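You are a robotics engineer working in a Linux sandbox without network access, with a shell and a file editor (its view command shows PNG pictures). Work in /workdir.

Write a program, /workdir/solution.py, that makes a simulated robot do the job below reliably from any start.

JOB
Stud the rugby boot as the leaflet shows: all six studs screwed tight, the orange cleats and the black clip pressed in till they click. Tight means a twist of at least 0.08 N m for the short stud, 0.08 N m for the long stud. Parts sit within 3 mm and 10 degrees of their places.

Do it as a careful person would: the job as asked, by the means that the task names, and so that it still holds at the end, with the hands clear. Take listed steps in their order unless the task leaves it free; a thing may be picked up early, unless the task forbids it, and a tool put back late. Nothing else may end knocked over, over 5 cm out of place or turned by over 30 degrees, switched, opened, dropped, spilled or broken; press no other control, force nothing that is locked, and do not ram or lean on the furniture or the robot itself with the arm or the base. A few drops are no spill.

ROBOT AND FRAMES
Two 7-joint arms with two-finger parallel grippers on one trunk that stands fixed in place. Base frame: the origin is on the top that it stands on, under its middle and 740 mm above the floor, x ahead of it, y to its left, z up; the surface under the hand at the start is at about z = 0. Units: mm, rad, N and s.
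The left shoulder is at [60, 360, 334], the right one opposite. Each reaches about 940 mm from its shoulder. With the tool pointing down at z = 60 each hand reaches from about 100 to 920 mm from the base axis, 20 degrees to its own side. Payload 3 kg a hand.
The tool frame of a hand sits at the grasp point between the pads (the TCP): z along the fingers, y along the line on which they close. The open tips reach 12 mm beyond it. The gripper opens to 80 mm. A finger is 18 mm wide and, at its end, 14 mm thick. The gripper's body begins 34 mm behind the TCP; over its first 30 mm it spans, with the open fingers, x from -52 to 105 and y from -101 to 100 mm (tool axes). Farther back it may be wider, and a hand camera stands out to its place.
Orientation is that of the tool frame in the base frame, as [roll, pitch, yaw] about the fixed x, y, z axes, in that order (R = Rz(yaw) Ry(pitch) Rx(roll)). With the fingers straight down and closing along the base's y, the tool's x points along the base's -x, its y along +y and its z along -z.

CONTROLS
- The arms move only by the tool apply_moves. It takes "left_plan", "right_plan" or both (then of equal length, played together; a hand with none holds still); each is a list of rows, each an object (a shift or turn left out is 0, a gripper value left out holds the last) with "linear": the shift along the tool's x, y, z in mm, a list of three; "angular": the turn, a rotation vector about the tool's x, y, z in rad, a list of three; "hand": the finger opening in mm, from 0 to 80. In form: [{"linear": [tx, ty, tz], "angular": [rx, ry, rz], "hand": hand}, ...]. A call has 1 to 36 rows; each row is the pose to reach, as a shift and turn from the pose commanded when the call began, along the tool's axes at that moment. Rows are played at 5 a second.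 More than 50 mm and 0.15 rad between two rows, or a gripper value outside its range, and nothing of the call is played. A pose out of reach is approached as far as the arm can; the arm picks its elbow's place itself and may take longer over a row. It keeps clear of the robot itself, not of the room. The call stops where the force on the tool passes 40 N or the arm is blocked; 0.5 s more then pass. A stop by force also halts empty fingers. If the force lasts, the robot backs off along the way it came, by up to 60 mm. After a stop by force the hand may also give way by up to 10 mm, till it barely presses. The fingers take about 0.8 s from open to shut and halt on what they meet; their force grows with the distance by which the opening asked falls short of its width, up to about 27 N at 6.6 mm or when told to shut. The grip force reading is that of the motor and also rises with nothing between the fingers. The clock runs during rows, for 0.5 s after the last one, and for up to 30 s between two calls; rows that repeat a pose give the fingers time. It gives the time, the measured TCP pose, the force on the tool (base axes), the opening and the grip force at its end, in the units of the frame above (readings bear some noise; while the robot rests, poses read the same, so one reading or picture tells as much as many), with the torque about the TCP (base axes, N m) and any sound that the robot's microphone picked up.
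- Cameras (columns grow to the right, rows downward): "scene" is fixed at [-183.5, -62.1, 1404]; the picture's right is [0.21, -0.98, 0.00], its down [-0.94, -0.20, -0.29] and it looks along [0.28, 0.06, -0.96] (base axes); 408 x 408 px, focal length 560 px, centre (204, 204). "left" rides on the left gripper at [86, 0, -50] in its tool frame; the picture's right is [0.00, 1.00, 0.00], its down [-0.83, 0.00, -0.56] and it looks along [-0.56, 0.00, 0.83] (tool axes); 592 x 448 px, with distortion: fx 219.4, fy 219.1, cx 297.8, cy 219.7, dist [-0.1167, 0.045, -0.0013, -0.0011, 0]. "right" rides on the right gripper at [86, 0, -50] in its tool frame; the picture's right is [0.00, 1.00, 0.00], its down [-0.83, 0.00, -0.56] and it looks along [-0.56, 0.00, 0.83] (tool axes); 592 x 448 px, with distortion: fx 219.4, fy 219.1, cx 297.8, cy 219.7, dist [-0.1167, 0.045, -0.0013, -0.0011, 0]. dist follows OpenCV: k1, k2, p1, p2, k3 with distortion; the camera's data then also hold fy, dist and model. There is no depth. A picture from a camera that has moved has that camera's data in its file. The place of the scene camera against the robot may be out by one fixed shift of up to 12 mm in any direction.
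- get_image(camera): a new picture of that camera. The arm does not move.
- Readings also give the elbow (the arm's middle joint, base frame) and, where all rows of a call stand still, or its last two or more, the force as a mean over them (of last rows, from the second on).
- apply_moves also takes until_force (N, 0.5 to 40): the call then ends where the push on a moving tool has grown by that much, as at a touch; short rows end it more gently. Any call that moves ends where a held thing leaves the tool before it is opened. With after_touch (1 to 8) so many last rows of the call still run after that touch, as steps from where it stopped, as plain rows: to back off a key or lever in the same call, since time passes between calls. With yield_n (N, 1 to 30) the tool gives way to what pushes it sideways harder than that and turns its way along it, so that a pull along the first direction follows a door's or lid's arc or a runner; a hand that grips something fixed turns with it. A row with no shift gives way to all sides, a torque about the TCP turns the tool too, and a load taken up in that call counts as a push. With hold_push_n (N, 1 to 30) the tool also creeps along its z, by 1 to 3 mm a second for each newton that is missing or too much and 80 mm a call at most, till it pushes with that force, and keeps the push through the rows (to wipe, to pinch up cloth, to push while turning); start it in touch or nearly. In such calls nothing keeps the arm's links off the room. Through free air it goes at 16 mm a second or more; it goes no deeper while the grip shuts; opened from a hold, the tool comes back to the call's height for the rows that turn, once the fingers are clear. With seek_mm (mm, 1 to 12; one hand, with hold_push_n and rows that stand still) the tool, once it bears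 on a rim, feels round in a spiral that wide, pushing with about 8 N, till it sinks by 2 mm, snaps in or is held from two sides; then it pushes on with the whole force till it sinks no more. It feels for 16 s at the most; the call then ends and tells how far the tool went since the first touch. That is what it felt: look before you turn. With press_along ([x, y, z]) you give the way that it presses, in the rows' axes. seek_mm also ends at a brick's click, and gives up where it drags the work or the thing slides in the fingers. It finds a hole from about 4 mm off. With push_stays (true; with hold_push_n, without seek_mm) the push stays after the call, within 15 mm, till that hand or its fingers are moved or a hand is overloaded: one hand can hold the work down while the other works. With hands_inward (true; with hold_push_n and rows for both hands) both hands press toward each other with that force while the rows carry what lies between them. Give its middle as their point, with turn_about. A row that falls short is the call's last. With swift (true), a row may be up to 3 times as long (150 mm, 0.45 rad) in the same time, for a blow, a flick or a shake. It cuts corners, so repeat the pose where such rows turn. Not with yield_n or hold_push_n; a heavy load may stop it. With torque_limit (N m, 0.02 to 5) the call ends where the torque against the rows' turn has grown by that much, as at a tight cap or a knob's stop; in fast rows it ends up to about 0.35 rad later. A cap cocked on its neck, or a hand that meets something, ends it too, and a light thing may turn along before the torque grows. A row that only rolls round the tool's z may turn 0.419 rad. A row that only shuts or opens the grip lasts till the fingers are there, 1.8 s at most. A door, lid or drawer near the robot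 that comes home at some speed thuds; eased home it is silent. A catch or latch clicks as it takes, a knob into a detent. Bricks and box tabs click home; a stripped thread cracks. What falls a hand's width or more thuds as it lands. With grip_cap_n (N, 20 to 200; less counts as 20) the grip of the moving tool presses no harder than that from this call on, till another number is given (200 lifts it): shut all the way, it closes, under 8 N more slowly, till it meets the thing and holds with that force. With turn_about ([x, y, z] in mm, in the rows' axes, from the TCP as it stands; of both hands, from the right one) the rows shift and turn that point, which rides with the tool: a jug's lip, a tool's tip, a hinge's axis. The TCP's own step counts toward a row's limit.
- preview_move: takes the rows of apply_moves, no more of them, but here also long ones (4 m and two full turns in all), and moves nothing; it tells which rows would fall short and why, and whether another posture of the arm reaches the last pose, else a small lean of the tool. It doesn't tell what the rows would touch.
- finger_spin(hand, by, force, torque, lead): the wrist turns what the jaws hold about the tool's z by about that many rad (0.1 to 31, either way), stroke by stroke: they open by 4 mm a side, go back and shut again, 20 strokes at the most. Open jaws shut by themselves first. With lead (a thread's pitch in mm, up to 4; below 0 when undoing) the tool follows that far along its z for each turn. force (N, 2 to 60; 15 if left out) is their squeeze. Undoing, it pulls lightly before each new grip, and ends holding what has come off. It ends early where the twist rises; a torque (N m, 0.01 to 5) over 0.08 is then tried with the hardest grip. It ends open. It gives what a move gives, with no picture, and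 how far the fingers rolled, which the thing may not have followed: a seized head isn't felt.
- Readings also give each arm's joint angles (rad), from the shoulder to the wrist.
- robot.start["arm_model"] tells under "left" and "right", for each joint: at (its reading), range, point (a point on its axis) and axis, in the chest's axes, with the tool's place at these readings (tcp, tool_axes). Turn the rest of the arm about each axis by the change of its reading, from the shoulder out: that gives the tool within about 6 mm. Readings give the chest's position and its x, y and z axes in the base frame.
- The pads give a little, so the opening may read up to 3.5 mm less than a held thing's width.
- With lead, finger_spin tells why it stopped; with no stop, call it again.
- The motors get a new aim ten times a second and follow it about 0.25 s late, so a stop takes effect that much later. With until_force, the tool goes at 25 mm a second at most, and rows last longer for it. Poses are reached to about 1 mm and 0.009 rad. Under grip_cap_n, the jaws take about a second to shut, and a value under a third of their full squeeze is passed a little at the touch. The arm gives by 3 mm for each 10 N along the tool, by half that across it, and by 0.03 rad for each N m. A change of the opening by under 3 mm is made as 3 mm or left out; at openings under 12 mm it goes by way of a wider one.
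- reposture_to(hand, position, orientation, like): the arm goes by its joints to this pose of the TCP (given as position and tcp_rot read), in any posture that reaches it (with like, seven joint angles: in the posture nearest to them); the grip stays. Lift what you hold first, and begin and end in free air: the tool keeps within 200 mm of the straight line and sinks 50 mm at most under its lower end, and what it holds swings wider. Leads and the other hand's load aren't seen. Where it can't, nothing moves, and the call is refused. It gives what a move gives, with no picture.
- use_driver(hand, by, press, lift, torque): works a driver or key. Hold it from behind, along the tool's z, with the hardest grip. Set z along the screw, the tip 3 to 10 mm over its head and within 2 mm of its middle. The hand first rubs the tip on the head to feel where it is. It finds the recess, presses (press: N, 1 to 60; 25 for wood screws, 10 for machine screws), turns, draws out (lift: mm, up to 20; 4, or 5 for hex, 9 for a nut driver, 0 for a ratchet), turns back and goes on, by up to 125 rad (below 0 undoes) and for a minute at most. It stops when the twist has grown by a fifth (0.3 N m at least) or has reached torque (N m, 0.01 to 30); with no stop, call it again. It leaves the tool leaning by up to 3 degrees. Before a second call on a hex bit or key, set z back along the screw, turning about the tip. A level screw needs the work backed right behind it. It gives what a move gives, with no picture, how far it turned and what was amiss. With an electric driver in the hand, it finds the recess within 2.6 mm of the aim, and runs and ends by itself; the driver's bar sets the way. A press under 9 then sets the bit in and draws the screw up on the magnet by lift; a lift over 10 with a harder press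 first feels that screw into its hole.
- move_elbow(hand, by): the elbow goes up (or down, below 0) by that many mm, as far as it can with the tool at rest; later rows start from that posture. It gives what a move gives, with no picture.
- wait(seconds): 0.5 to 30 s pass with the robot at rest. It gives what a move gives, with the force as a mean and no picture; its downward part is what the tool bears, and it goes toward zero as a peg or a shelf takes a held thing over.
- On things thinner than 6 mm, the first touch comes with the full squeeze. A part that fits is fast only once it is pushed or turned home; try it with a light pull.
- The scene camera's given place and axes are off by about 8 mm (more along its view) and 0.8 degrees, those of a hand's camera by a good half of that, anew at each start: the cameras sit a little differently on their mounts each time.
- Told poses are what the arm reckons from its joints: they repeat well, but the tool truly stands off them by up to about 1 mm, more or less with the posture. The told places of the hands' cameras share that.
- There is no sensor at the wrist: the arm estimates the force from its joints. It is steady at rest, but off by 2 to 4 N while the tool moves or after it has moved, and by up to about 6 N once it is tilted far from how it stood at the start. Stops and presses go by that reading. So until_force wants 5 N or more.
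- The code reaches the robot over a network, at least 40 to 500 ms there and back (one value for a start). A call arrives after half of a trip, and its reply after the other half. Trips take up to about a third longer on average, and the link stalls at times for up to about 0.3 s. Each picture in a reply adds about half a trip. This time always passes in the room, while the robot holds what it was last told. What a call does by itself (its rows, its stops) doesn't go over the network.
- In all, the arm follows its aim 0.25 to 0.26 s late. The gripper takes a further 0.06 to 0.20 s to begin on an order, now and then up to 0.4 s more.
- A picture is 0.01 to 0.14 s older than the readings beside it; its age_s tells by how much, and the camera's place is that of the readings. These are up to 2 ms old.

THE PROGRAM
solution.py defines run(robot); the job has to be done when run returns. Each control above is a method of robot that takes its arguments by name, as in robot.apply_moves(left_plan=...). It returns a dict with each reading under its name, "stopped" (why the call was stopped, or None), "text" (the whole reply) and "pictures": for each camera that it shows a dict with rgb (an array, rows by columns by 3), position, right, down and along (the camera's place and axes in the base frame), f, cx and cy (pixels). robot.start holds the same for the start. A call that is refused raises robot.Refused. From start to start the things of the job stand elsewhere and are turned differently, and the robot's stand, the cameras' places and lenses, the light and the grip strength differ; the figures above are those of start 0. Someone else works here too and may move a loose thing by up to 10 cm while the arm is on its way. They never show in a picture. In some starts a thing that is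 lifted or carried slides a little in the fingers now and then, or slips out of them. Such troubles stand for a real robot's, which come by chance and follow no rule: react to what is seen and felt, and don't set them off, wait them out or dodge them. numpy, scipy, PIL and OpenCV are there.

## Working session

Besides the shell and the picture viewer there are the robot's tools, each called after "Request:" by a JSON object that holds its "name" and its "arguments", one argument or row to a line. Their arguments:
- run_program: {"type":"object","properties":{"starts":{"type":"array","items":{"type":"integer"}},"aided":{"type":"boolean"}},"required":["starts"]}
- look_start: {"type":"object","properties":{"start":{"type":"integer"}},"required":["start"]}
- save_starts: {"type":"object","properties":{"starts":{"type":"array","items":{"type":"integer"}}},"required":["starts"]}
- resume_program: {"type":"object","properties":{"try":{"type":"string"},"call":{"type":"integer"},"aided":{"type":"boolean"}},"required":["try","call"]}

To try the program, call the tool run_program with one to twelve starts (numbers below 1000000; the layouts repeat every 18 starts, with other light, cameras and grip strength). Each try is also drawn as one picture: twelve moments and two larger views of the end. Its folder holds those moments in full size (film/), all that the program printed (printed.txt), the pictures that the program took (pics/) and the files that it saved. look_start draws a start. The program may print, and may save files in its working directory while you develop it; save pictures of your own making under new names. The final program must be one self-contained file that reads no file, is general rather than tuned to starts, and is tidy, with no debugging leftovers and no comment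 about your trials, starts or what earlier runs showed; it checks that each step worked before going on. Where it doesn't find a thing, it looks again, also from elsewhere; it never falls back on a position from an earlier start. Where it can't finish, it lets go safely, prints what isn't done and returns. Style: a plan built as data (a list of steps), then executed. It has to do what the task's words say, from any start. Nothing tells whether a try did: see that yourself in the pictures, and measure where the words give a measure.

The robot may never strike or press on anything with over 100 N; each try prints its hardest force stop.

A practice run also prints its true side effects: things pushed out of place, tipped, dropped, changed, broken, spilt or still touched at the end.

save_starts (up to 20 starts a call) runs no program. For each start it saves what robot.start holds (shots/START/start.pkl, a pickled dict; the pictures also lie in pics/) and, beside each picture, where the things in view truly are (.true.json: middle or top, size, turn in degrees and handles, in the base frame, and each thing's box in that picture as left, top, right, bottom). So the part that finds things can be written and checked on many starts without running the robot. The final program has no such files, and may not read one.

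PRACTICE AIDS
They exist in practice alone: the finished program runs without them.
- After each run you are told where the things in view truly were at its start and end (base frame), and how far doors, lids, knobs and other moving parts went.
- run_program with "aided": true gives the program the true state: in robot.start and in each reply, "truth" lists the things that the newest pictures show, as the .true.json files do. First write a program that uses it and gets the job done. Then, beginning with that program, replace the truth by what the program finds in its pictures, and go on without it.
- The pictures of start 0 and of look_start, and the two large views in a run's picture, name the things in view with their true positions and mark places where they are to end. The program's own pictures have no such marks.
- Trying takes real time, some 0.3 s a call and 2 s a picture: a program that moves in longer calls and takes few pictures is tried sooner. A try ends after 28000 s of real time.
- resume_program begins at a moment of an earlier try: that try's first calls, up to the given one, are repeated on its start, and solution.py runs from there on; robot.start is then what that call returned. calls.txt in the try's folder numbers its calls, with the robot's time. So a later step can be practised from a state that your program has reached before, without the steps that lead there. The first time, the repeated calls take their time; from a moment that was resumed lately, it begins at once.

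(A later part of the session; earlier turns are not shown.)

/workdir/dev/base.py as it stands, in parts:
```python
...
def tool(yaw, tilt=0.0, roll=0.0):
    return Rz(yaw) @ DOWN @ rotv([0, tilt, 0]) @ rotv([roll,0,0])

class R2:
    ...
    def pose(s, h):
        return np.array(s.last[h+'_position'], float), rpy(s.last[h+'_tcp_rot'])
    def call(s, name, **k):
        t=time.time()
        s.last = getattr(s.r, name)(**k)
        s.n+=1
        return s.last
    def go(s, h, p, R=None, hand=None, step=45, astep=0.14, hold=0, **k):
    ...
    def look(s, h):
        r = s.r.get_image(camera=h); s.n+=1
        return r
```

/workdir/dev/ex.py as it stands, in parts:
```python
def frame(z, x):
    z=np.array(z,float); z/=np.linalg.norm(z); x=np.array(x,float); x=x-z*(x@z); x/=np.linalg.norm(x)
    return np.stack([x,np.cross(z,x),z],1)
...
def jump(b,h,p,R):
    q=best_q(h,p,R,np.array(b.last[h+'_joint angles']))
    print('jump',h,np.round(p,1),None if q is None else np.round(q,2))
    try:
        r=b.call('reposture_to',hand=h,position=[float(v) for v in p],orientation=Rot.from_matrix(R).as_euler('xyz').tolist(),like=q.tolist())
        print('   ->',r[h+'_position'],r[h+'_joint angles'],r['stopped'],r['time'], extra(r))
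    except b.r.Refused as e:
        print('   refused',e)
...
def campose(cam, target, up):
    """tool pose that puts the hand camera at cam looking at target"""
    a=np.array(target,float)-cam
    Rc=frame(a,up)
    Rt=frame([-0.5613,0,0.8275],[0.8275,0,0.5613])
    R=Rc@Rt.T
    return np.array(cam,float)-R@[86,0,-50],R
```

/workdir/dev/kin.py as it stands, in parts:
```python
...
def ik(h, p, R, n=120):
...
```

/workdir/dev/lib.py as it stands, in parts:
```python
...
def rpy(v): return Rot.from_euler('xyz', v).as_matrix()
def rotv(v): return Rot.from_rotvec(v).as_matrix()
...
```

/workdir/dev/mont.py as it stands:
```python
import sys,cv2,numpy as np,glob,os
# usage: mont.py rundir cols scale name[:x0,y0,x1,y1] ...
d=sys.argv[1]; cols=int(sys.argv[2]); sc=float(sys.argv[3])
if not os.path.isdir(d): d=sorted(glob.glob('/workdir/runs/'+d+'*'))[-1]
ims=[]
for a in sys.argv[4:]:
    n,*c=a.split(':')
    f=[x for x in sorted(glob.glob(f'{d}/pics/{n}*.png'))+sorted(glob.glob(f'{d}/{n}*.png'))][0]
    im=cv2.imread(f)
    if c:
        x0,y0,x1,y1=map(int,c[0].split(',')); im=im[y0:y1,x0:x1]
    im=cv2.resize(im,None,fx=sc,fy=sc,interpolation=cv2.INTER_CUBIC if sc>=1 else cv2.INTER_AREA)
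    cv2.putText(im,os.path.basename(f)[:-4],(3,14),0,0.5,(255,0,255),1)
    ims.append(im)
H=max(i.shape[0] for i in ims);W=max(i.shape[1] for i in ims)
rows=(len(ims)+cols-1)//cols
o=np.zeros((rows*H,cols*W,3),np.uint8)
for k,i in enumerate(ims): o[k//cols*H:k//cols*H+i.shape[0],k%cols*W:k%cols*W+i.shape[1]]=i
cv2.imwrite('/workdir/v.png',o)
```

View /workdir/v.png

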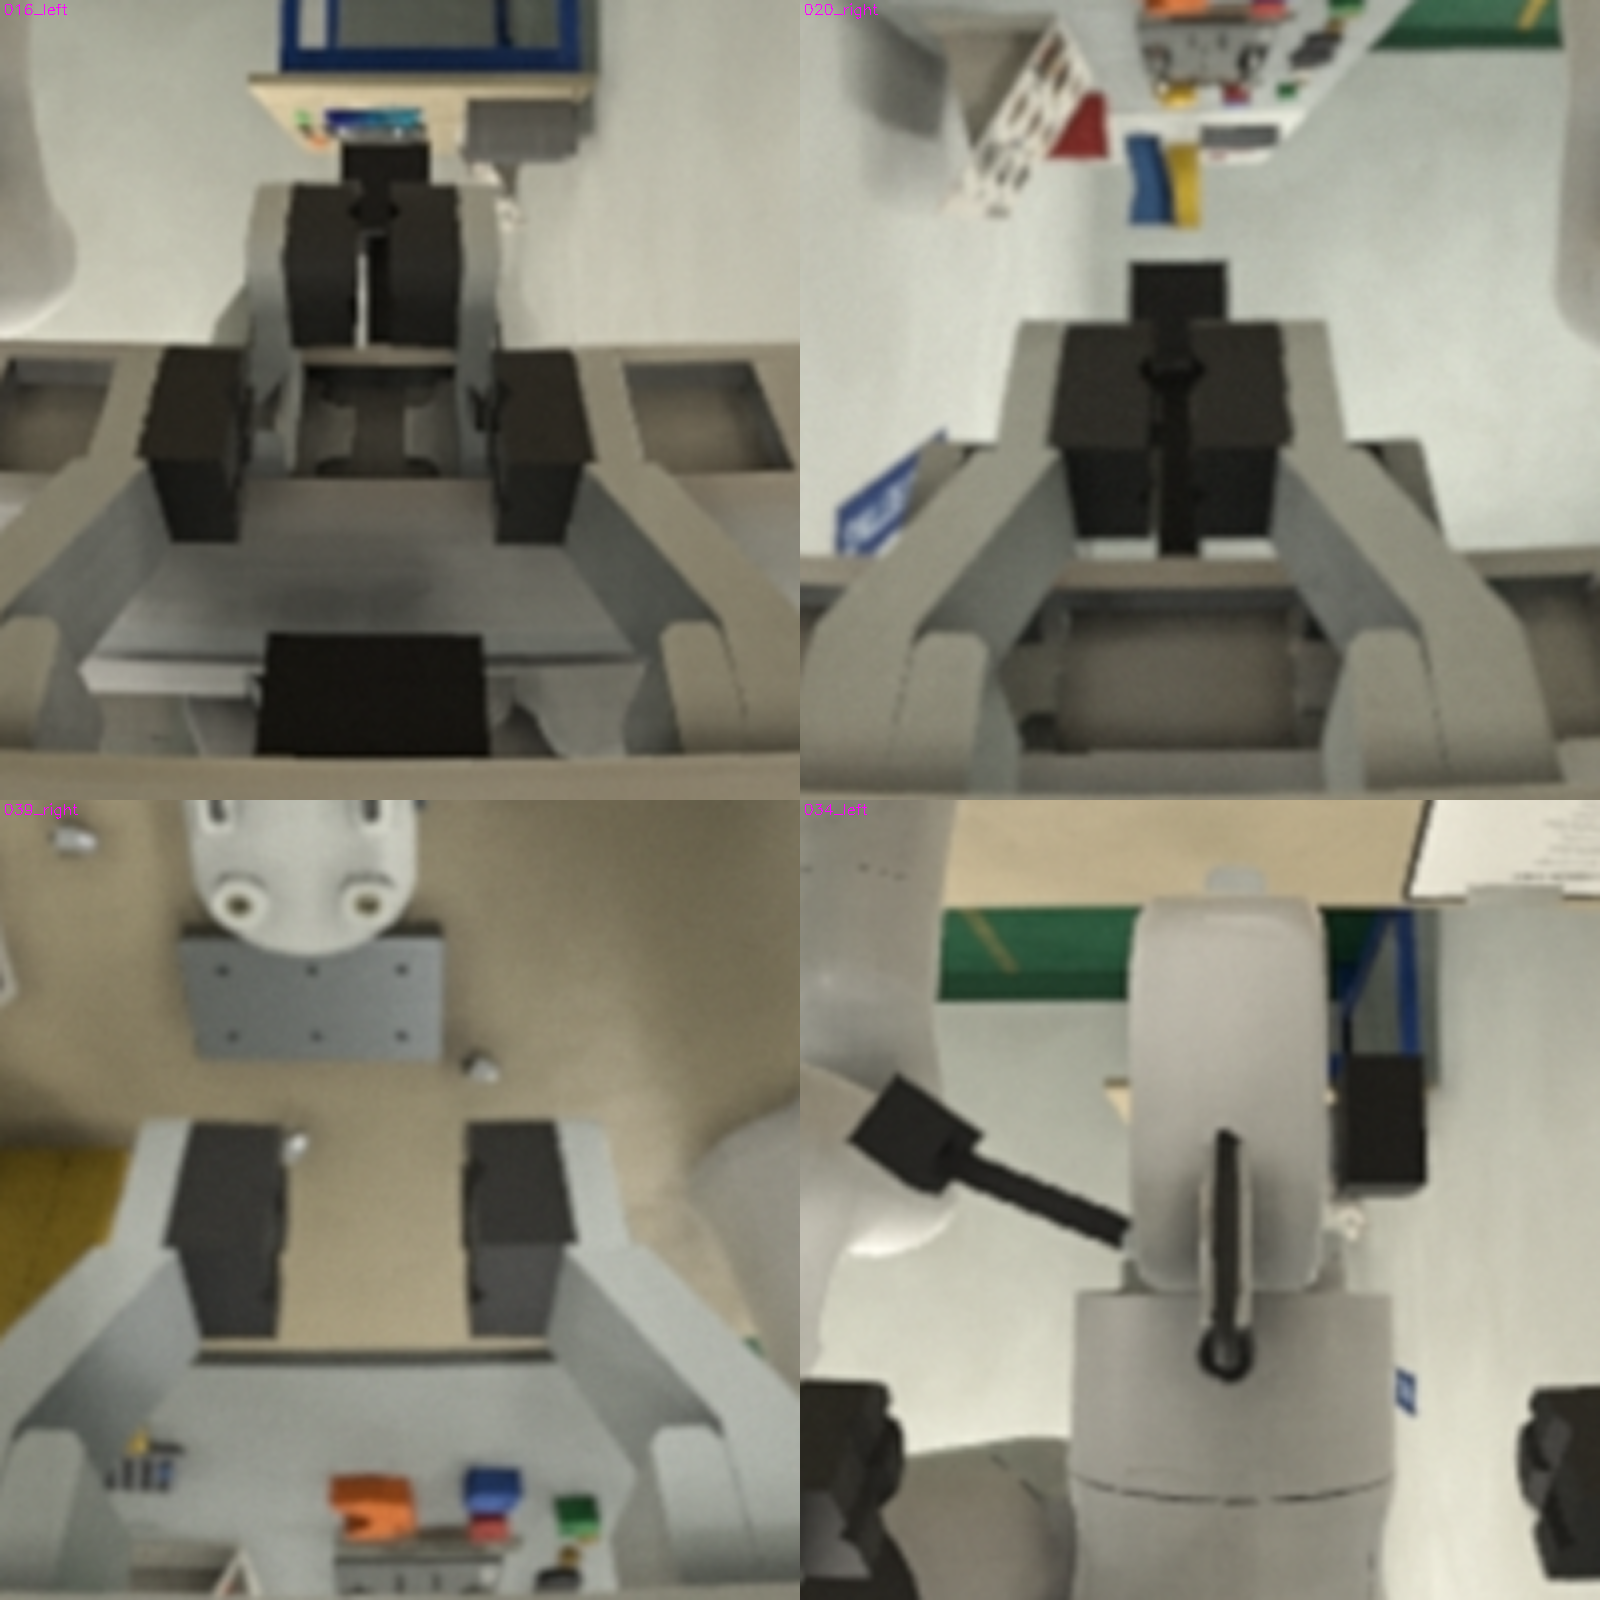

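```bash
cd /workdir; cat >> dev/ex.py <<'EOF'
def fine(b,h,p,R,n=2,**k):
    for i in range(n):
        r=b.go(h,p,R,hold=1,**k)
    return r
def shot(b,h,tag=''):
    r=b.look(h)
    if h!='scene':
        pickle.dump(dict(pic=r['pictures'][h],read={k:v for k,v in b.last.items() if k not in('pictures','text')},truth=r.get('truth')),open(f'{tag}_{b.n:03d}_{h}.pkl','wb'))
    return r
def tr(r,name,near):
    c=[t for t in r['truth'] if t['name']==name]
    t=min(c,key=lambda t:np.linalg.norm(np.array(t['centre'])-near))
    print('  TRUE',t); return t
EOF
cat dev/base.py dev/kin.py dev/ex.py > solution.py; cat >> solution.py <<'EOF'

def run(robot):
    b = R2(robot)
    C=np.array([256,-50,127.])
    def view(h,yaw,tilt,dist,off):
        R=tool(yaw,tilt); a=R@np.array([-0.35,0,0.94]); cam=C+off-a*dist
        b.go(h,cam-R@[86,0,-50],R,hold=2); shot(b,h,'boot')
    b.go('right',[380,-100,300],tool(0))
    for yaw,tilt,dist,off in [(0,0,150,[0,0,0]),(0,0.3,150,[0,-50,0]),(0,0.3,150,[0,50,0]),(0.8,0.2,150,[0,0,0]),(1.57,0.2,170,[0,0,0]),(1.57,0.0,130,[0,60,0]),(2.4,0.0,170,[0,0,0]),(3.14,0.0,170,[0,0,0]),(3.14,0.2,140,[0,40,0])]:
        view('right',yaw,tilt,dist,np.array(off))
    b.go('left',[500,400,450],tool(0))
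    u=np.array([np.cos(np.radians(14)),np.sin(np.radians(14)),0]); c=np.array([292,281,8.])
    R=tool(np.radians(194))
    jump(b,'left',[420,560,400],tool(0.5))
    b.go('right',[290,100,250],R)
    b.go('right',[290,281,200],R)
    p=c+u*(13.5-6+9.5)
    b.go('right',p+[0,0,50],R,hand=14,hold=3); shot(b,'right','stud')
    b.go('right',p+[0,0,20]-u*40,R,hold=2); shot(b,'right','stud')
    b.go('right',p+[0,0,25],R,hold=2)
    fine(b,'right',p+[0,0,7],R,3); r=shot(b,'right','stud'); tr(r,'long stud',c)
    b.go('right',p+[0,0,7],R,hand=0,hold=5); r=shot(b,'right','stud'); tr(r,'long stud',c)
    b.go('right',p+[0,0,200],R,hold=1); r=shot(b,'right','held'); tr(r,'long stud',c)
    s=0.7071
    H=np.array([330,0,300.])
    RA=frame([0,s,-s],[0,-s,-s]); RB=frame([0,-s,-s],[0,s,-s])
    jump(b,'right',H,RA); r=shot(b,'right','held'); tr(r,'long stud',H)
    S=H+RA@[-11,0,7]
    jump(b,'left',S-RB[:,2]*120,RB)
    for d in (60,30,20):
        r=b.go('left',S-RB[:,2]*d,RB,hand=30,step=20,hold=2); shot(b,'left','held')
    # close views
    b.go('left',S-RB[:,2]*70,RB,hand=80,hold=2)
    for a,dist in ((0.0,45),(0.5,45),(1.0,45)):
        dirn=RA@np.array([-np.sin(a),0,np.cos(a)])
        S2=S+RA@[-5,0,0]
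        p,R=campose(S2+dirn*dist,S2,-RB[:,2]); 
        print(p,R,len(ik('left',p,R)))
EOF
```

```text
(no output)
```

Request:
{"name": "run_program", "arguments": {
  "starts": [0],
  "aided": true
}}

```text
start 0: the program ran to its end; ended at 48 s after 46 calls; force stops 1, the hardest at 54 N; side effects: none; picture: runs/005_start0/film.png
truly, at the start (base frame, mm): long stud middle [292.0, 281.0, 8.0], turned -76.0 degrees; long stud middle [199.0, 110.0, 8.0], turned -16.0 degrees; short stud middle [185.0, -90.0, 8.0], turned -137.0 degrees; short stud middle [157.0, 136.0, 8.0], turned 166.0 degrees; short stud middle [387.0, 39.0, 8.0], turned -41.0 degrees; short stud middle [378.0, 0.0, 8.0], turned -38.0 degrees; grip cleat middle [120.0, 50.0, 6.0], turned 172.0 degrees; grip cleat middle [352.0, -148.0, 6.0], turned 80.0 degrees; grip cleat middle [328.0, 102.0, 6.0], turned -109.0 degrees; grip cleat middle [343.0, -101.0, 6.0], turned 94.0 degrees; shank clip middle [50.0, -191.0, 8.0], turned 151.0 degrees; leaflet middle [521.0, -29.0, 133.0], turned -91.0 degrees; rugby boot middle [256.0, -50.0, 79.0], turned -90.0 degrees; parts bin middle [501.0, 395.0, 63.0], turned -87.0 degrees; cleat holder middle [266.0, -290.0, 8.0], turned -90.0 degrees
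truly, at the end (base frame, mm): long stud middle [250.0, 321.0, 8.0], turned -94.0 degrees; long stud middle [199.0, 110.0, 8.0], turned -16.0 degrees; short stud middle [185.0, -90.0, 8.0], turned -137.0 degrees; short stud middle [157.0, 136.0, 8.0], turned 166.0 degrees; short stud middle [387.0, 39.0, 8.0], turned -41.0 degrees; short stud middle [378.0, 0.0, 8.0], turned -38.0 degrees; grip cleat middle [120.0, 50.0, 6.0], turned 172.0 degrees; grip cleat middle [352.0, -148.0, 6.0], turned 80.0 degrees; grip cleat middle [328.0, 102.0, 6.0], turned -109.0 degrees; grip cleat middle [343.0, -101.0, 6.0], turned 94.0 degrees; shank clip middle [50.0, -191.0, 8.0], turned 151.0 degrees; rugby boot middle [256.0, -50.0, 79.0], turned -90.0 degrees; leaflet middle [521.0, -29.0, 133.0], turned -91.0 degrees; stud holder middle [266.0, 185.0, 8.0], turned -90.0 degrees; cleat holder middle [266.0, -290.0, 8.0], turned -90.0 degrees
pics []
29 go right [308.5 285.1  15. ] err [-0.5  0.4 -0.3] 0.001 F [1.9, 0.1, -0.2] gap 14.6 0.1 stop None t 30.0 pics []
30 go right [308.5 285.1  15. ] err [ 0.6  0.5 -0.1] 0.002 F [2.0, -0.1, -0.1] gap 14.6 0.0 stop None t 30.9 pics []
31 go right [308.5 285.1  15. ] err [-0.1 -0.4  1. ] 0.007 F [2.0, 0.9, 0.7] gap 14.6 0.1 stop None t 31.9 pics []
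  TRUE {'name': 'long stud', 'centre': [250.0, 321.0, 8.0], 'size': [18.0, 16.0, 27.0], 'yaw': -94.0, 'tilt': 90, 'foot_top_z': [0.0, 16.0]}
33 go right [308.5 285.1  15. ] err [-0.3  0.1 -0.7] 0.002 F [2.0, 0.7, 0.2] gap 0.0 18.6 stop None t 33.8 pics []
  TRUE {'name': 'long stud', 'centre': [250.0, 321.0, 8.0], 'size': [18.0, 16.0, 27.0], 'yaw': -94.0, 'tilt': 90, 'foot_top_z': [0.0, 16.0]}
35 go right [308.5 285.1 208. ] err [ 0.   0.8 -0.2] 0.001 F [0.9, 1.4, -0.4] gap 0.0 18.3 stop None t 35.6 pics []
  TRUE {'name': 'long stud', 'centre': [250.0, 321.0, 8.0], 'size': [18.0, 16.0, 27.0], 'yaw': -94.0, 'tilt': 90, 'foot_top_z': [0.0, 16.0]}
jump right [330.   0. 300.] [ 0.5  -0.43  0.36  2.71  1.37  0.63 -1.79]
   -> [330.1, -0.2, 300.5] [0.51, -0.429, 0.349, 2.71, 1.37, 0.625, -1.792] None 38.4 ['stops so far: 1, the hardest at 54 N']
  TRUE {'name': 'long stud', 'centre': [199.0, 110.0, 8.0], 'size': [18.0, 16.0, 27.0], 'yaw': -16.0, 'tilt': 90, 'foot_top_z': [0.0, 16.0]}
jump left [330.   97.6 387.7] [-0.13 -0.93  0.51  2.75  1.24  1.33 -1.73]
   -> [330.2, 97.6, 387.4] [-0.122, -0.929, 0.504, 2.751, 1.234, 1.312, -1.731] None 42.5 ['stops so far: 1, the hardest at 54 N']
40 go left [330.   55.2 345.3] err [-0.3  0.4 -0.2] 0.006 F [1.2, 0.0, 1.0] gap 29.8 0.0 stop None t 44.0 pics []
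42 go left [330.   33.9 324. ] err [-0.4 -0.6  0.2] 0.003 F [0.2, -0.5, 1.1] gap 29.8 0.1 stop None t 45.5 pics []
44 go left [330.   26.9 317. ] err [ 0.   0.2 -0.1] 0.003 F [1.3, -0.3, 2.2] gap 29.8 0.1 stop None t 46.8 pics []
46 go left [330.   62.2 352.3] err [-0.3  0.6 -0. ] 0.004 F [0.6, -1.2, 1.3] gap 80.0 0.1 stop None t 48.3 pics []
[330.         -45.79163493 307.46077618] [[ 0.         -1.          0.        ]
 [ 0.98212127  0.         -0.18824934]
 [ 0.18824934  0.          0.98212127]] 47
[330.         -38.72085087 277.5757115 ] [[ 0.         -1.          0.        ]
 [ 0.77164096  0.         -0.63605836]
 [ 0.63605836  0.          0.77164096]] 50
[330.         -18.18799085 254.73901433] [[ 0.         -1.          0.        ]
 [ 0.37223603  0.         -0.9281381 ]
 [ 0.9281381   0.          0.37223603]] 57
```

```bash
cd /workdir; d=$(ls -d runs/*|tail -1); echo $d; cat $d/printed.txt | cut -c1-220; ls $d $d/pics | grep -v json | tr '\n' ' '
```

```text
runs/005_start0
1 go right [ 380 -100  300] err [-0.2  0.5  0.2] 0.002 F [0.6, -0.8, 0.3] gap 80.0 0.1 stop None t 1.3 pics []
2 go right [289.5 -50.  218. ] err [-0.2  0.1  0.3] 0.002 F [0.8, 0.5, -1.7] gap 80.0 0.1 stop None t 2.9 pics []
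4 go right [ 314.9 -100.   204. ] err [-0.4 -0.2 -0.2] 0.01 F [1.2, -0.3, 0.9] gap 80.0 0.1 stop None t 4.6 pics []
6 go right [314.9   0.  204. ] err [ 0.4  0.1 -0.5] 0.009 F [2.4, 0.9, -0.3] gap 80.0 0.1 stop None t 6.3 pics []
8 go right [291.5 -13.5 209.5] err [ 0.3 -0.  -0.3] 0.004 F [2.0, 0.6, 0.3] gap 80.0 0.0 stop None t 8.5 pics []
10 go right [256.   -2.2 229.3] err [0.1 0.3 0.4] 0.007 F [3.1, 1.0, -0.1] gap 80.0 0.0 stop None t 10.8 pics []
12 go right [256.   50.5 199.2] err [ 0.4 -0.5 -0.2] 0.009 F [2.2, -0.7, -0.5] gap 80.0 0.0 stop None t 12.3 pics []
14 go right [236.5 -32.1 236.8] err [-0.1  0.2  0.2] 0.003 F [1.3, 1.4, -0.4] gap 80.0 0.0 stop None t 14.6 pics []
16 go right [229.5 -50.  236.8] err [0.2 0.2 0.3] 0.002 F [3.5, -0.6, 0.0] gap 80.0 0.2 stop None t 16.9 pics []
18 go right [203.5  -9.9 199.6] err [-0.2  0.  -0.1] 0.008 F [1.6, 1.4, -0.2] gap 80.0 0.1 stop None t 18.3 pics []
20 go left [500 400 450] err [-0.2 -0.1  0.1] 0.002 F [1.2, -0.1, 0.5] gap 80.0 0.1 stop None t 19.8 pics []
jump left [420 560 400] [-0.3  -0.47 -0.18  2.36 -0.08  1.24  0.07]
   -> [420.2, 558.7, 399.8] [-0.293, -0.466, -0.18, 2.36, -0.089, 1.246, 0.072] None 21.7 []
22 go right [290 100 250] err [-0.8  0.4  0.8] 0.009 F [2.0, 0.5, -1.5] gap 80.0 0.1 stop None t 23.1 pics []
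23 go right [290 281 200] err [ 0.5 -0.2 -0.3] 0.006 F [1.3, -0.7, 0.2] gap 80.0 0.1 stop None t 24.6 pics []
24 go right [308.5 285.1  58. ] err [ 3.3  5.  11.7] 0.057 F [4.9, 1.4, 15.5] gap 14.6 0.0 stop None t 26.6 pics []
26 go right [269.7 275.4  28. ] err [23.7 12.3 34.1] 0.103 F [0.2, 0.3, -3.3] gap 14.6 0.0 stop stopped in row 3 (right hand): the force on the tool passed its limit at 54 N (the readings are from after the stop); the co
28 go right [308.5 285.1  33. ] err [-1.5  0.5  2.8] 0.031 F [1.0, 2.0, -0.1] gap 14.6 0.1 stop None t 29.0 pics []
29 go right [308.5 285.1  15. ] err [-0.5  0.4 -0.3] 0.001 F [1.9, 0.1, -0.2] gap 14.6 0.1 stop None t 30.0 pics []
30 go right [308.5 285.1  15. ] err [ 0.6  0.5 -0.1] 0.002 F [2.0, -0.1, -0.1] gap 14.6 0.0 stop None t 30.9 pics []
31 go right [308.5 285.1  15. ] err [-0.1 -0.4  1. ] 0.007 F [2.0, 0.9, 0.7] gap 14.6 0.1 stop None t 31.9 pics []
  TRUE {'name': 'long stud', 'centre': [250.0, 321.0, 8.0], 'size': [18.0, 16.0, 27.0], 'yaw': -94.0, 'tilt': 90, 'foot_top_z': [0.0, 16.0]}
33 go right [308.5 285.1  15. ] err [-0.3  0.1 -0.7] 0.002 F [2.0, 0.7, 0.2] gap 0.0 18.6 stop None t 33.8 pics []
  TRUE {'name': 'long stud', 'centre': [250.0, 321.0, 8.0], 'size': [18.0, 16.0, 27.0], 'yaw': -94.0, 'tilt': 90, 'foot_top_z': [0.0, 16.0]}
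35 go right [308.5 285.1 208. ] err [ 0.   0.8 -0.2] 0.001 F [0.9, 1.4, -0.4] gap 0.0 18.3 stop None t 35.6 pics []
  TRUE {'name': 'long stud', 'centre': [250.0, 321.0, 8.0], 'size': [18.0, 16.0, 27.0], 'yaw': -94.0, 'tilt': 90, 'foot_top_z': [0.0, 16.0]}
jump right [330.   0. 300.] [ 0.5  -0.43  0.36  2.71  1.37  0.63 -1.79]
   -> [330.1, -0.2, 300.5] [0.51, -0.429, 0.349, 2.71, 1.37, 0.625, -1.792] None 38.4 ['stops so far: 1, the hardest at 54 N']
  TRUE {'name': 'long stud', 'centre': [199.0, 110.0, 8.0], 'size': [18.0, 16.0, 27.0], 'yaw': -16.0, 'tilt': 90, 'foot_top_z': [0.0, 16.0]}
jump left [330.   97.6 387.7] [-0.13 -0.93  0.51  2.75  1.24  1.33 -1.73]
   -> [330.2, 97.6, 387.4] [-0.122, -0.929, 0.504, 2.751, 1.234, 1.312, -1.731] None 42.5 ['stops so far: 1, the hardest at 54 N']
40 go left [330.   55.2 345.3] err [-0.3  0.4 -0.2] 0.006 F [1.2, 0.0, 1.0] gap 29.8 0.0 stop None t 44.0 pics []
42 go left [330.   33.9 324. ] err [-0.4 -0.6  0.2] 0.003 F [0.2, -0.5, 1.1] gap 29.8 0.1 stop None t 45.5 pics []
44 go left [330.   26.9 317. ] err [ 0.   0.2 -0.1] 0.003 F [1.3, -0.3, 2.2] gap 29.8 0.1 stop None t 46.8 pics []
46 go left [330.   62.2 352.3] err [-0.3  0.6 -0. ] 0.004 F [0.6, -1.2, 1.3] gap 80.0 0.1 stop None t 48.3 pics []
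[330.         -45.79163493 307.46077618] [[ 0.         -1.          0.        ]
 [ 0.98212127  0.         -0.18824934]
 [ 0.18824934  0.          0.98212127]] 47
[330.         -38.72085087 277.5757115 ] [[ 0.         -1.          0.        ]
 [ 0.77164096  0.         -0.63605836]
 [ 0.63605836  0.          0.77164096]] 50
[330.         -18.18799085 254.73901433] [[ 0.         -1.          0.        ]
 [ 0.37223603  0.         -0.9281381 ]
 [ 0.9281381   0.          0.37223603]] 57
runs/005_start0: boot_003_right.pkl boot_005_right.pkl boot_007_right.pkl boot_009_right.pkl boot_011_right.pkl boot_013_right.pkl boot_015_right.pkl boot_017_right.pkl boot_019_right.pkl calls.txt film film.png held_036_right.pkl held_038_right.pkl held_041_left.pkl held_043_left.pkl held_045_left.pkl pics printed.txt solution.py stud_025_right.pkl stud_027_right.pkl stud_032_right.pkl stud_034_right.pkl  runs/005_start0/pics: 000_left.png 000_right.png 000_scene.png 003_right.png 005_right.png 008_right.png 010_right.png 012_right.png 015_right.png 017_right.png 019_right.png 022_right.png 029_right.png 031_right.png 037_right.png 039_right.png 042_right.png 044_right.png 048_left.png 050_left.png 052_left.png 
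```

```bash
cd /workdir; ls runs/005_start0/film; python3 dev/mont.py 005 3 0.8 film/05 film/06 film/07 029 031 037
```

```text
00_0s.png
01_6s.png
02_12s.png
03_12s.png
04_18s.png
05_25s.png
06_30s.png
07_36s.png
08_42s.png
09_42s.png
10_48s.png
11_48s.png
```

View /workdir/v.png

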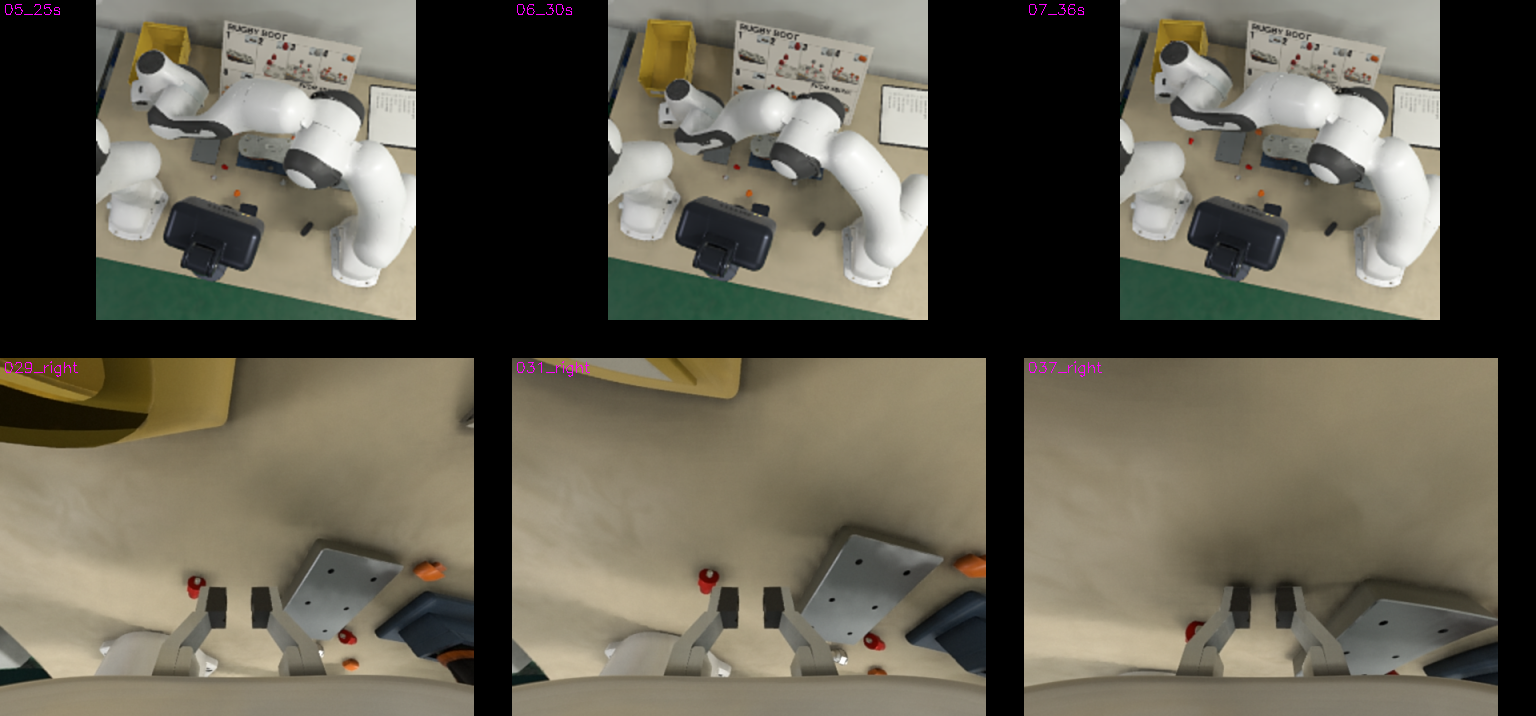

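```bash
cd /workdir/dev; cat > cam.py <<'EOF'
from lib import *
import glob
from scipy.optimize import least_squares
from scipy import ndimage as ndi
np.set_printoptions(precision=2,suppress=True,linewidth=170)
CAM_R=np.stack([[0,1,0],[-0.8275,0,-0.5613],[-0.5613,0,0.8275]],1)
class V:
    def __init__(s,f):
        d=pickle.load(open(f,'rb')); s.d=d; s.h='left' if f.endswith('left.pkl') else 'right'
        p=d['pic']; s.rgb=p['rgb']; s.pic=p
        s.Rc0=np.stack([p['right'],p['down'],p['along']],1); u,_,vt=np.linalg.svd(s.Rc0); s.Rc0=u@vt
        s.c0=np.array(p['position']); s.fix(np.zeros(6))
        s.tp=np.array(d['read'][s.h+'_position']); s.tR=rpy(d['read'][s.h+'_tcp_rot'])
    def fix(s,e):
        s.Rc=s.Rc0@rotv(e[3:]); s.c=s.c0+s.Rc0@e[:3]; return s
    def proj(s,P):
        X=(np.asarray(P,float)-s.c)@s.Rc; z=np.maximum(X[...,2],1e-3); x=X[...,0]/z; y=X[...,1]/z
        k1,k2,p1,p2,_=s.pic['dist']; r=x*x+y*y; g=1+k1*r+k2*r*r
        xd=x*g+2*p1*x*y+p2*(r+2*x*x); yd=y*g+p1*(r+2*y*y)+2*p2*x*y
        return np.stack([xd*s.pic['f']+s.pic['cx'],yd*s.pic['fy']+s.pic['cy']],-1)
    def ray(s,uv):
        K=np.array([[s.pic['f'],0,s.pic['cx']],[0,s.pic['fy'],s.pic['cy']],[0,0,1]])
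        n=cv2.undistortPointsIter(np.asarray(uv,float).reshape(-1,1,2),K,np.array(s.pic['dist']),None,None,(3,50,1e-9)).reshape(-1,2)
        return np.c_[n,np.ones(len(n))]@s.Rc.T
    def onz(s,uv,z):
        d=s.ray(uv); return s.c+d*((z-s.c[2])/d[:,2])[:,None]
    def plane(s,o,ex,ey,w,h,res):
        a=(np.arange(int(w/res)+1))*res-w/2; b=(np.arange(int(h/res)+1))*res-h/2
        P=np.array(o,float)+a[None,:,None]*np.array(ex,float)+b[:,None,None]*np.array(ey,float)
        uv=s.proj(P).astype(np.float32)
        return cv2.remap(s.rgb,uv[...,0],uv[...,1],cv2.INTER_CUBIC)
def save(ims,cols,name='/workdir/v.png'):
    H=max(i.shape[0] for i in ims);W=max(i.shape[1] for i in ims)
    rows=(len(ims)+cols-1)//cols
    o=np.zeros((rows*H,cols*W,3),np.uint8)
    for k,i in enumerate(ims):
        if i.ndim==2: i=np.dstack([i]*3)
        o[k//cols*H:k//cols*H+i.shape[0],k%cols*W:k%cols*W+i.shape[1]]=i
    cv2.imwrite(name,o[...,::-1])
EOF
python3 -c "
from cam import *
vs=[V(f) for f in sorted(glob.glob('../runs/005_start0/boot*pkl'))]
save([v.plane([256,-50,127],[0,-1,0],[-1,0,0],280,120,0.5) for v in vs],3)
"
```

```text
(no output)
```

View /workdir/v.png

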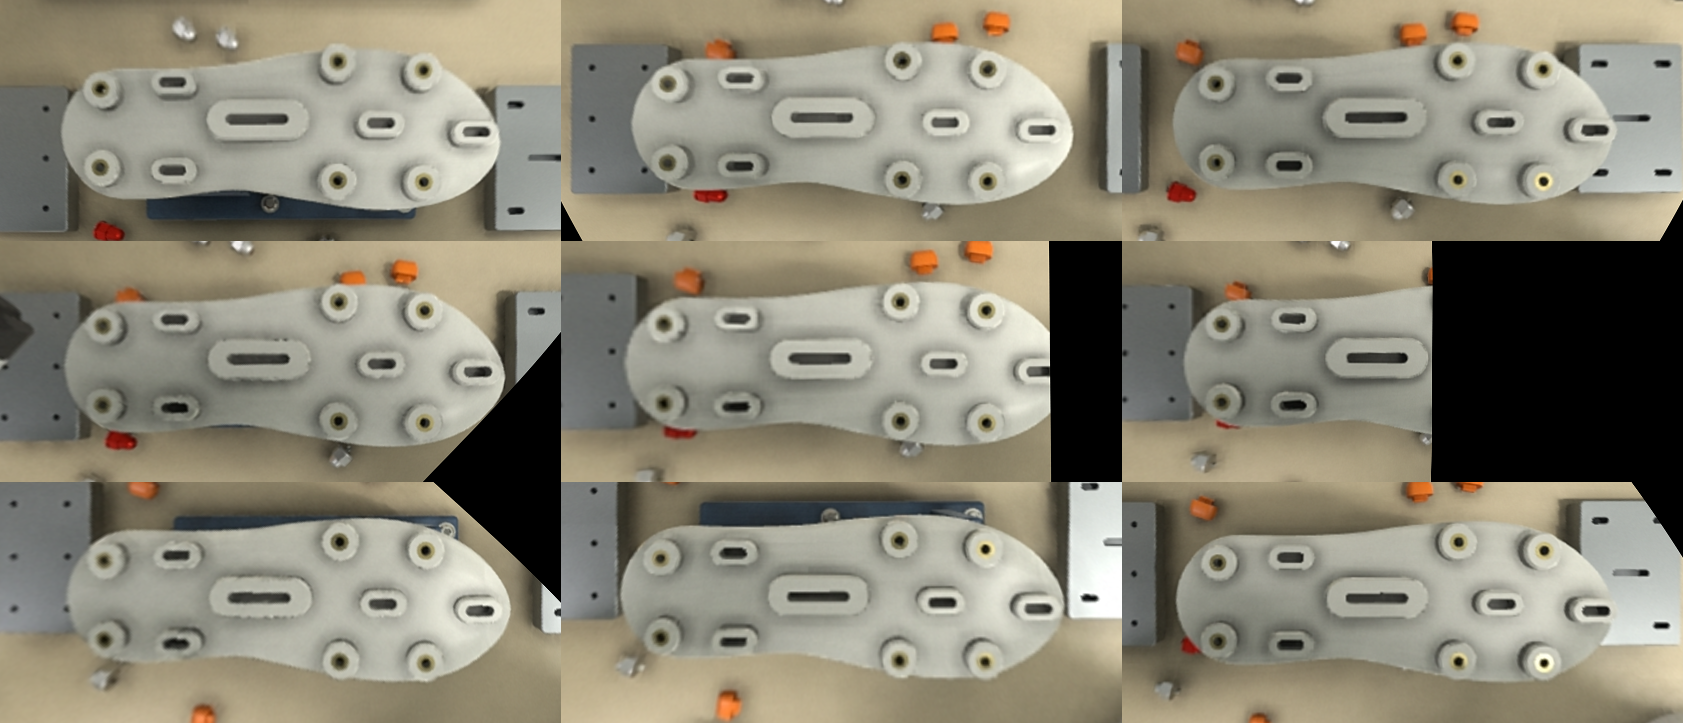

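```bash
cd /workdir/dev; cat > ba1.py <<'EOF'
from cam import *
vs=[V(f) for f in sorted(glob.glob('../runs/005_start0/boot*pkl'))]
px=[(102,85),(102,164),(339,61),(425,70),(339,180),(425,182),(175,79),(175,167),(382,123),(478,131),(258,118)]
P=np.array([[256-(y*0.5-60),-50-(x*0.5-140),127] for x,y in px])
def contour(hl,r,n=40):
    a=np.arange(n)*2*np.pi/n+np.pi/n; N=np.c_[np.cos(a),np.sin(a),0*a]
    C=N*r+np.c_[0*a,np.sign(np.sin(a))*hl,0*a]
    if hl>0:
        t=np.linspace(-hl,hl,8)
        C=np.vstack([C,np.c_[0*t+r,t,0*t],np.c_[0*t-r,t,0*t]]); N=np.vstack([N,np.tile([1,0,0],(8,1)),np.tile([-1,0,0],(8,1))])
    return C,N
shape=[(0,4.5)]*6+[(4.5,2.8)]*4+[(13,2.8)]
def meas(v,p,sh,rng):
    C,N=contour(*sh); t=np.arange(-rng,rng+.01,0.1)
    uv=v.proj(p+C[:,None]+N[:,None]*t[None,:,None])
    if uv[...,0].min()<5 or uv[...,0].max()>586 or uv[...,1].min()<5 or uv[...,1].max()>380: return None
    im=v.rgb[...,2].astype(np.float32) if sh[0]==0 else v.rgb.mean(2).astype(np.float32)
    pr=ndi.map_coordinates(im,[uv[...,1],uv[...,0]],order=3)
    g=ndi.gaussian_filter1d(pr,3,axis=1,order=1)
    d=t[g.argmax(1)]
    A=np.c_[N[:,:2],np.ones(len(N))]
    if sh[0]: A=np.c_[A,np.abs(N[:,1])]
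    f=least_squares(lambda x:A@x-d,np.zeros(A.shape[1]),loss='soft_l1',f_scale=0.2).x
    return v.proj(p+[f[0],f[1],0]),f[2:]
e=np.zeros(6)
for it,rng in enumerate((3.5,2.5,1.5,1.2,1.2)):
    obs=[];sz={}
    for i,v in enumerate(vs):
        v.fix(e)
        for j in range(11):
            m=meas(v,P[j],shape[j],rng)
            if m: obs.append((i,j,m[0])); sz.setdefault(j,[]).append(m[1])
    def res(x):
        Q=x[6:].reshape(-1,3)
        for v in vs: v.fix(np.r_[x[:3],x[3:6]/100])
        return np.concatenate([vs[i].proj(Q[j])-uv for i,j,uv in obs])
    f=least_squares(res,np.r_[e[:3],e[3:]*100,P.ravel()],loss='soft_l1',f_scale=0.5)
    e=np.r_[f.x[:3],f.x[3:6]/100];P=f.x[6:].reshape(-1,3)
    print(e[:3],np.degrees(e[3:]),np.sqrt(np.mean(f.fun**2)))
for j in range(11): print(P[j]-[256,-50,0],np.median(sz[j],0))
r=f.fun.reshape(-1,2)
for i in range(len(vs)):
    k=[n for n,o in enumerate(obs) if o[0]==i]; print(i,r[k].mean(0),r[k].std(0))
np.save('e0r.npy',e)
EOF
python3 ba1.py
```

```text
[ 0.1  -0.   -2.31] [-0.21 -0.05 -0.07] 0.9124547732122932
[ 0.13 -0.31 -2.42] [-0.31 -0.08 -0.  ] 0.42899005550253994
[ 0.18 -0.72 -2.44] [-0.45 -0.08 -0.02] 0.3146245272442456
[ 0.13 -0.68 -2.43] [-0.43 -0.07  0.02] 0.24087357395936154
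[ 0.15 -0.58 -2.36] [-0.39 -0.09  0.03] 0.23287059436991397
[ 19.64  94.13 121.42] [-0.27]
[-22.1   96.43 118.57] [-0.03]
[ 30.77 -29.73 125.53] [0.01]
[ 26.14 -73.63 125.5 ] [-0.01]
[-30.43 -29.71 125.59] [-0.02]
[-31.13 -73.27 127.17] [-0.02]
[ 23.09  57.11 119.9 ] [-0.08 -0.04]
[-23.74  57.15 119.8 ] [-0.23 -0.01]
[ -1.08 -51.71 125.47] [-0.18  0.  ]
[  -5.01 -101.77  123.73] [-0.13 -0.04]
[  1.7   11.82 123.92] [-0.16  0.37]
0 [-0.36 -0.07] [0.2  0.22]
1 [ 0.17 -0.08] [0.15 0.11]
2 [ 0.09 -0.01] [0.22 0.14]
3 [-0.02  0.08] [0.15 0.14]
4 [-0.1   0.12] [0.12 0.09]
5 [0.22 0.11] [0.08 0.19]
6 [-0.11 -0.09] [0.14 0.23]
7 [0.19 0.1 ] [0.16 0.26]
8 [ 0.02 -0.11] [0.23 0.31]
```

```bash
cd /workdir
cat dev/base.py dev/kin.py dev/ex.py > solution.py; cat >> solution.py <<'EOF'

def run(robot):
    np.set_printoptions(precision=2,suppress=True,linewidth=170)
    b = R2(robot); h='right'
    cp,cR=b.pose(h)
    def mv(p,R,hold=0,step=45,**k):
        nonlocal cp,cR
        d=cR.T@(np.array(p,float)-cp); w=Rot.from_matrix(cR.T@R).as_rotvec()
        n=max(1,int(np.ceil(max(np.linalg.norm(d)/step,np.linalg.norm(w)/0.14))))
        rows=[dict(linear=(d*min(1,i/n)).tolist(),angular=(w*min(1,i/n)).tolist()) for i in range(1,n+1+hold)]
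        r=b.call('apply_moves',right_plan=rows,**k); cp=np.array(p,float);cR=R
        p1,R1=b.pose(h)
        print(np.array(p),n,hold,'err',p1-cp,np.degrees(Rot.from_matrix(R1@R.T).as_rotvec()),'q',np.array(r[h+'_joint angles']),r['time'],r[h+'_contact_force'],r['stopped'])
    P=np.array([330,-50,200.]);R=tool(0)
    mv(P,R)
    for i in range(3): mv(P,R)
    r=b.call('wait',seconds=2);print('wait',b.pose(h)[0]-P)
    for d in ([0.3,0,0],[0.6,0,0],[1.0,0,0],[1,0.5,0],[1,1,0],[1,1,.5],[1,1,1],[0,0,0],[3,0,0],[0,0,0],[0,0,-10],[0,0,0],[0,0,-10]):
        mv(P+d,R)
    for d in ([0,0,0],[0,0,-10],[0,0,0],[0,0,-10]):
        mv(P+d,R,hold=2,step=4)
    for yaw in (1.5,3,1.5,0,-0.6):
        mv(P,tool(yaw),hold=1)
    for p in ([450,100,250],[250,250,250],[200,0,250],[450,-300,250],[330,-50,200]):
        mv(p,tool(0),hold=1)
    mv([330,0,280],tool(1.57),hold=1)
    mv([330,0,280],tool(1.57,-0.78),hold=1)
    mv([330,0,280],tool(1.57,-1.2),hold=1)
    mv([330,0,280],tool(1.57),hold=1)
    mv([330,0,280],tool(0),hold=1)
    mv([330,0,280],tool(0,0.5),hold=1)
    mv([330,0,280],tool(0),hold=1)
    for g in (40,20,17,14,11,9,8,6,12,3,0,10):
        t=b.last['time'];r=b.call('apply_moves',right_plan=[dict(hand=g)]);print(g,r['right_finger_gap'],r['right_finger_force'],r['time']-t)
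EOF
```

```text
(no output)
```

Request:
{"name": "run_program", "arguments": {
  "starts": [4]
}}

```text
start 4: the program ran to its end; ended at 81 s after 51 calls; force stops 0; side effects: none; picture: runs/006_start4/film.png
truly, at the start (base frame, mm): long stud middle [269.0, 46.0, 8.0], turned 121.0 degrees; long stud middle [245.0, -13.0, 8.0], turned 58.0 degrees; short stud middle [278.0, 239.0, 8.0], turned -116.0 degrees; short stud middle [474.0, 89.0, 8.0], turned -94.0 degrees; short stud middle [440.0, 12.0, 8.0], turned -123.0 degrees; short stud middle [387.0, 306.0, 8.0], turned -27.0 degrees; grip cleat middle [477.0, -216.0, 6.0], turned -136.0 degrees; grip cleat middle [266.0, -201.0, 6.0], turned 52.0 degrees; grip cleat middle [449.0, -39.0, 6.0], turned -142.0 degrees; grip cleat middle [174.0, -70.0, 6.0], turned 149.0 degrees; shank clip middle [237.0, -86.0, 8.0], turned 30.0 degrees; parts bin middle [601.0, 395.0, 63.0], turned -87.0 degrees; leaflet middle [619.0, -25.0, 133.0], turned -91.0 degrees; stud holder middle [366.0, 185.0, 8.0], turned -90.0 degrees; cleat holder middle [366.0, -290.0, 8.0], turned -90.0 degrees
truly, at the end (base frame, mm): long stud middle [269.0, 46.0, 8.0], turned 121.0 degrees; long stud middle [245.0, -13.0, 8.0], turned 58.0 degrees; short stud middle [278.0, 239.0, 8.0], turned -116.0 degrees; short stud middle [474.0, 89.0, 8.0], turned -94.0 degrees; short stud middle [440.0, 12.0, 8.0], turned -123.0 degrees; short stud middle [387.0, 306.0, 8.0], turned -27.0 degrees; grip cleat middle [477.0, -216.0, 6.0], turned -136.0 degrees; grip cleat middle [266.0, -201.0, 6.0], turned 52.0 degrees; grip cleat middle [449.0, -39.0, 6.0], turned -142.0 degrees; grip cleat middle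 [174.0, -70.0, 6.0], turned 149.0 degrees; shank clip middle [237.0, -86.0, 8.0], turned 30.0 degrees; rugby boot middle [356.0, -50.0, 79.0], turned -90.0 degrees; stud holder middle [366.0, 185.0, 8.0], turned -90.0 degrees; leaflet middle [619.0, -25.0, 133.0], turned -91.0 degrees; parts bin middle [601.0, 395.0, 63.0], turned -87.0 degrees; cleat holder middle [366.0, -290.0, 8.0], turned -90.0 degrees
0.55 -0.2   0.32  2.67  0.1   0.67 -0.72] 28.6 [-0.1, -0.4, -0.5] None
[330. -50. 200.] 11 1 err [ 0.  -0.2 -0.4] [-0.11 -0.1   0.09] q [ 0.7  -0.19  0.16  2.67  0.04  0.66 -2.18] 31.6 [-0.6, -1.0, 0.5] None
[330. -50. 200.] 11 1 err [ 0.2  0.4 -0.1] [-0.13 -0.2  -0.14] q [ 0.54 -0.19  0.33  2.67  0.09  0.66 -0.71] 34.7 [-0.1, -0.5, 1.1] None
[330. -50. 200.] 11 1 err [-0.1  0.1  0.2] [-0.09 -0.23 -0.02] q [ 0.37 -0.21  0.5   2.67  0.16  0.67  0.74] 37.7 [-0.3, 0.5, 2.0] None
[330. -50. 200.] 5 1 err [0.5 0.2 0.6] [ 0.08  0.08 -0.15] q [ 0.3  -0.22  0.58  2.66  0.2   0.67  1.31] 39.6 [1.1, -0.4, 2.5] None
[450 100 250] 5 1 err [0.3 0.3 0.4] [0.09 0.   0.03] q [ 0.31  0.29  0.59  1.96 -0.2   0.95  1.  ] 41.5 [-1.0, -0.4, 0.1] None
[250 250 250] 6 1 err [ 0.  -0.1  0.2] [ 0.09 -0.   -0.09] q [ 0.69  0.43  0.65  1.8  -0.3   1.01  1.46] 43.5 [-0.7, 0.5, 1.9] None
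[200   0 250] 6 1 err [0.1 0.4 0.1] [ 0.09 -0.11 -0.21] q [ 0.61 -0.45  0.6   2.69  0.33  0.86  0.95] 45.6 [0.3, -0.3, 0.0] None
[ 450 -300  250] 9 1 err [0.3 0.  0.2] [ 0.09 -0.   -0.09] q [ 0.16 -0.35 -0.01  2.67 -0.    0.82  0.15] 48.2 [-0.5, 0.0, 1.0] None
[330 -50 200] 7 1 err [0.2 0.7 0.1] [-0.02 -0.11 -0.21] q [ 0.44 -0.2   0.43  2.67  0.14  0.67  0.76] 50.5 [0.1, -1.2, 1.6] None
[330   0 280] 12 1 err [ 0.3 -0.1  0.4] [ 0.29 -0.09 -0.14] q [ 0.64 -0.24  0.28  2.47  0.09  0.9  -0.71] 53.7 [0.2, 0.4, 0.0] None
[330   0 280] 6 1 err [0.  0.2 0.7] [-0.11  0.06  0.1 ] q [ 1.06 -0.36 -0.15  2.73  1.28  0.42 -1.8 ] 55.8 [0.3, 1.6, 0.4] None
[330   0 280] 3 1 err [0.6 0.1 0.4] [ 0.11 -0.07 -0.04] q [ 1.08 -0.34 -0.34  2.76  1.89  0.73 -2.48] 57.3 [2.3, 3.3, 4.0] None
[330   0 280] 9 1 err [0.4 0.3 0.2] [0.   0.02 0.03] q [ 0.66 -0.23  0.27  2.46  0.08  0.9  -0.7 ] 59.9 [0.5, 0.8, 0.7] None
[330   0 280] 12 1 err [0.4 0.3 0. ] [-0.09 -0.11 -0.03] q [ 0.47 -0.25  0.45  2.46  0.13  0.91  0.83] 63.1 [-0.5, -0.1, 0.6] None
[330   0 280] 4 1 err [ 0.4 -0.   0.8] [ 0.08 -0.29  0.28] q [ 0.45 -0.03  0.34  2.22  0.36  1.33  0.62] 64.8 [-0.3, 0.1, 0.2] None
[330   0 280] 4 1 err [0.  0.6 0.4] [ 0.03 -0.17 -0.21] q [ 0.48 -0.25  0.44  2.46  0.13  0.91  0.83] 66.5 [-0.5, -1.5, 0.7] None
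40 40.0 0.1 1.2000000000000028
20 20.0 0.1 1.0999999999999943
17 16.9 0.2 1.2999999999999972
14 14.1 0.1 1.3000000000000114
11 11.0 0.1 1.3999999999999915
9 9.0 0.1 1.4000000000000057
8 9.0 0.0 0.7999999999999972
6 6.2 0.1 1.4000000000000057
12 12.1 0.0 1.0999999999999943
3 2.2 0.1 1.0
0 0.0 21.2 1.4000000000000057
10 9.9 0.1 1.0
```

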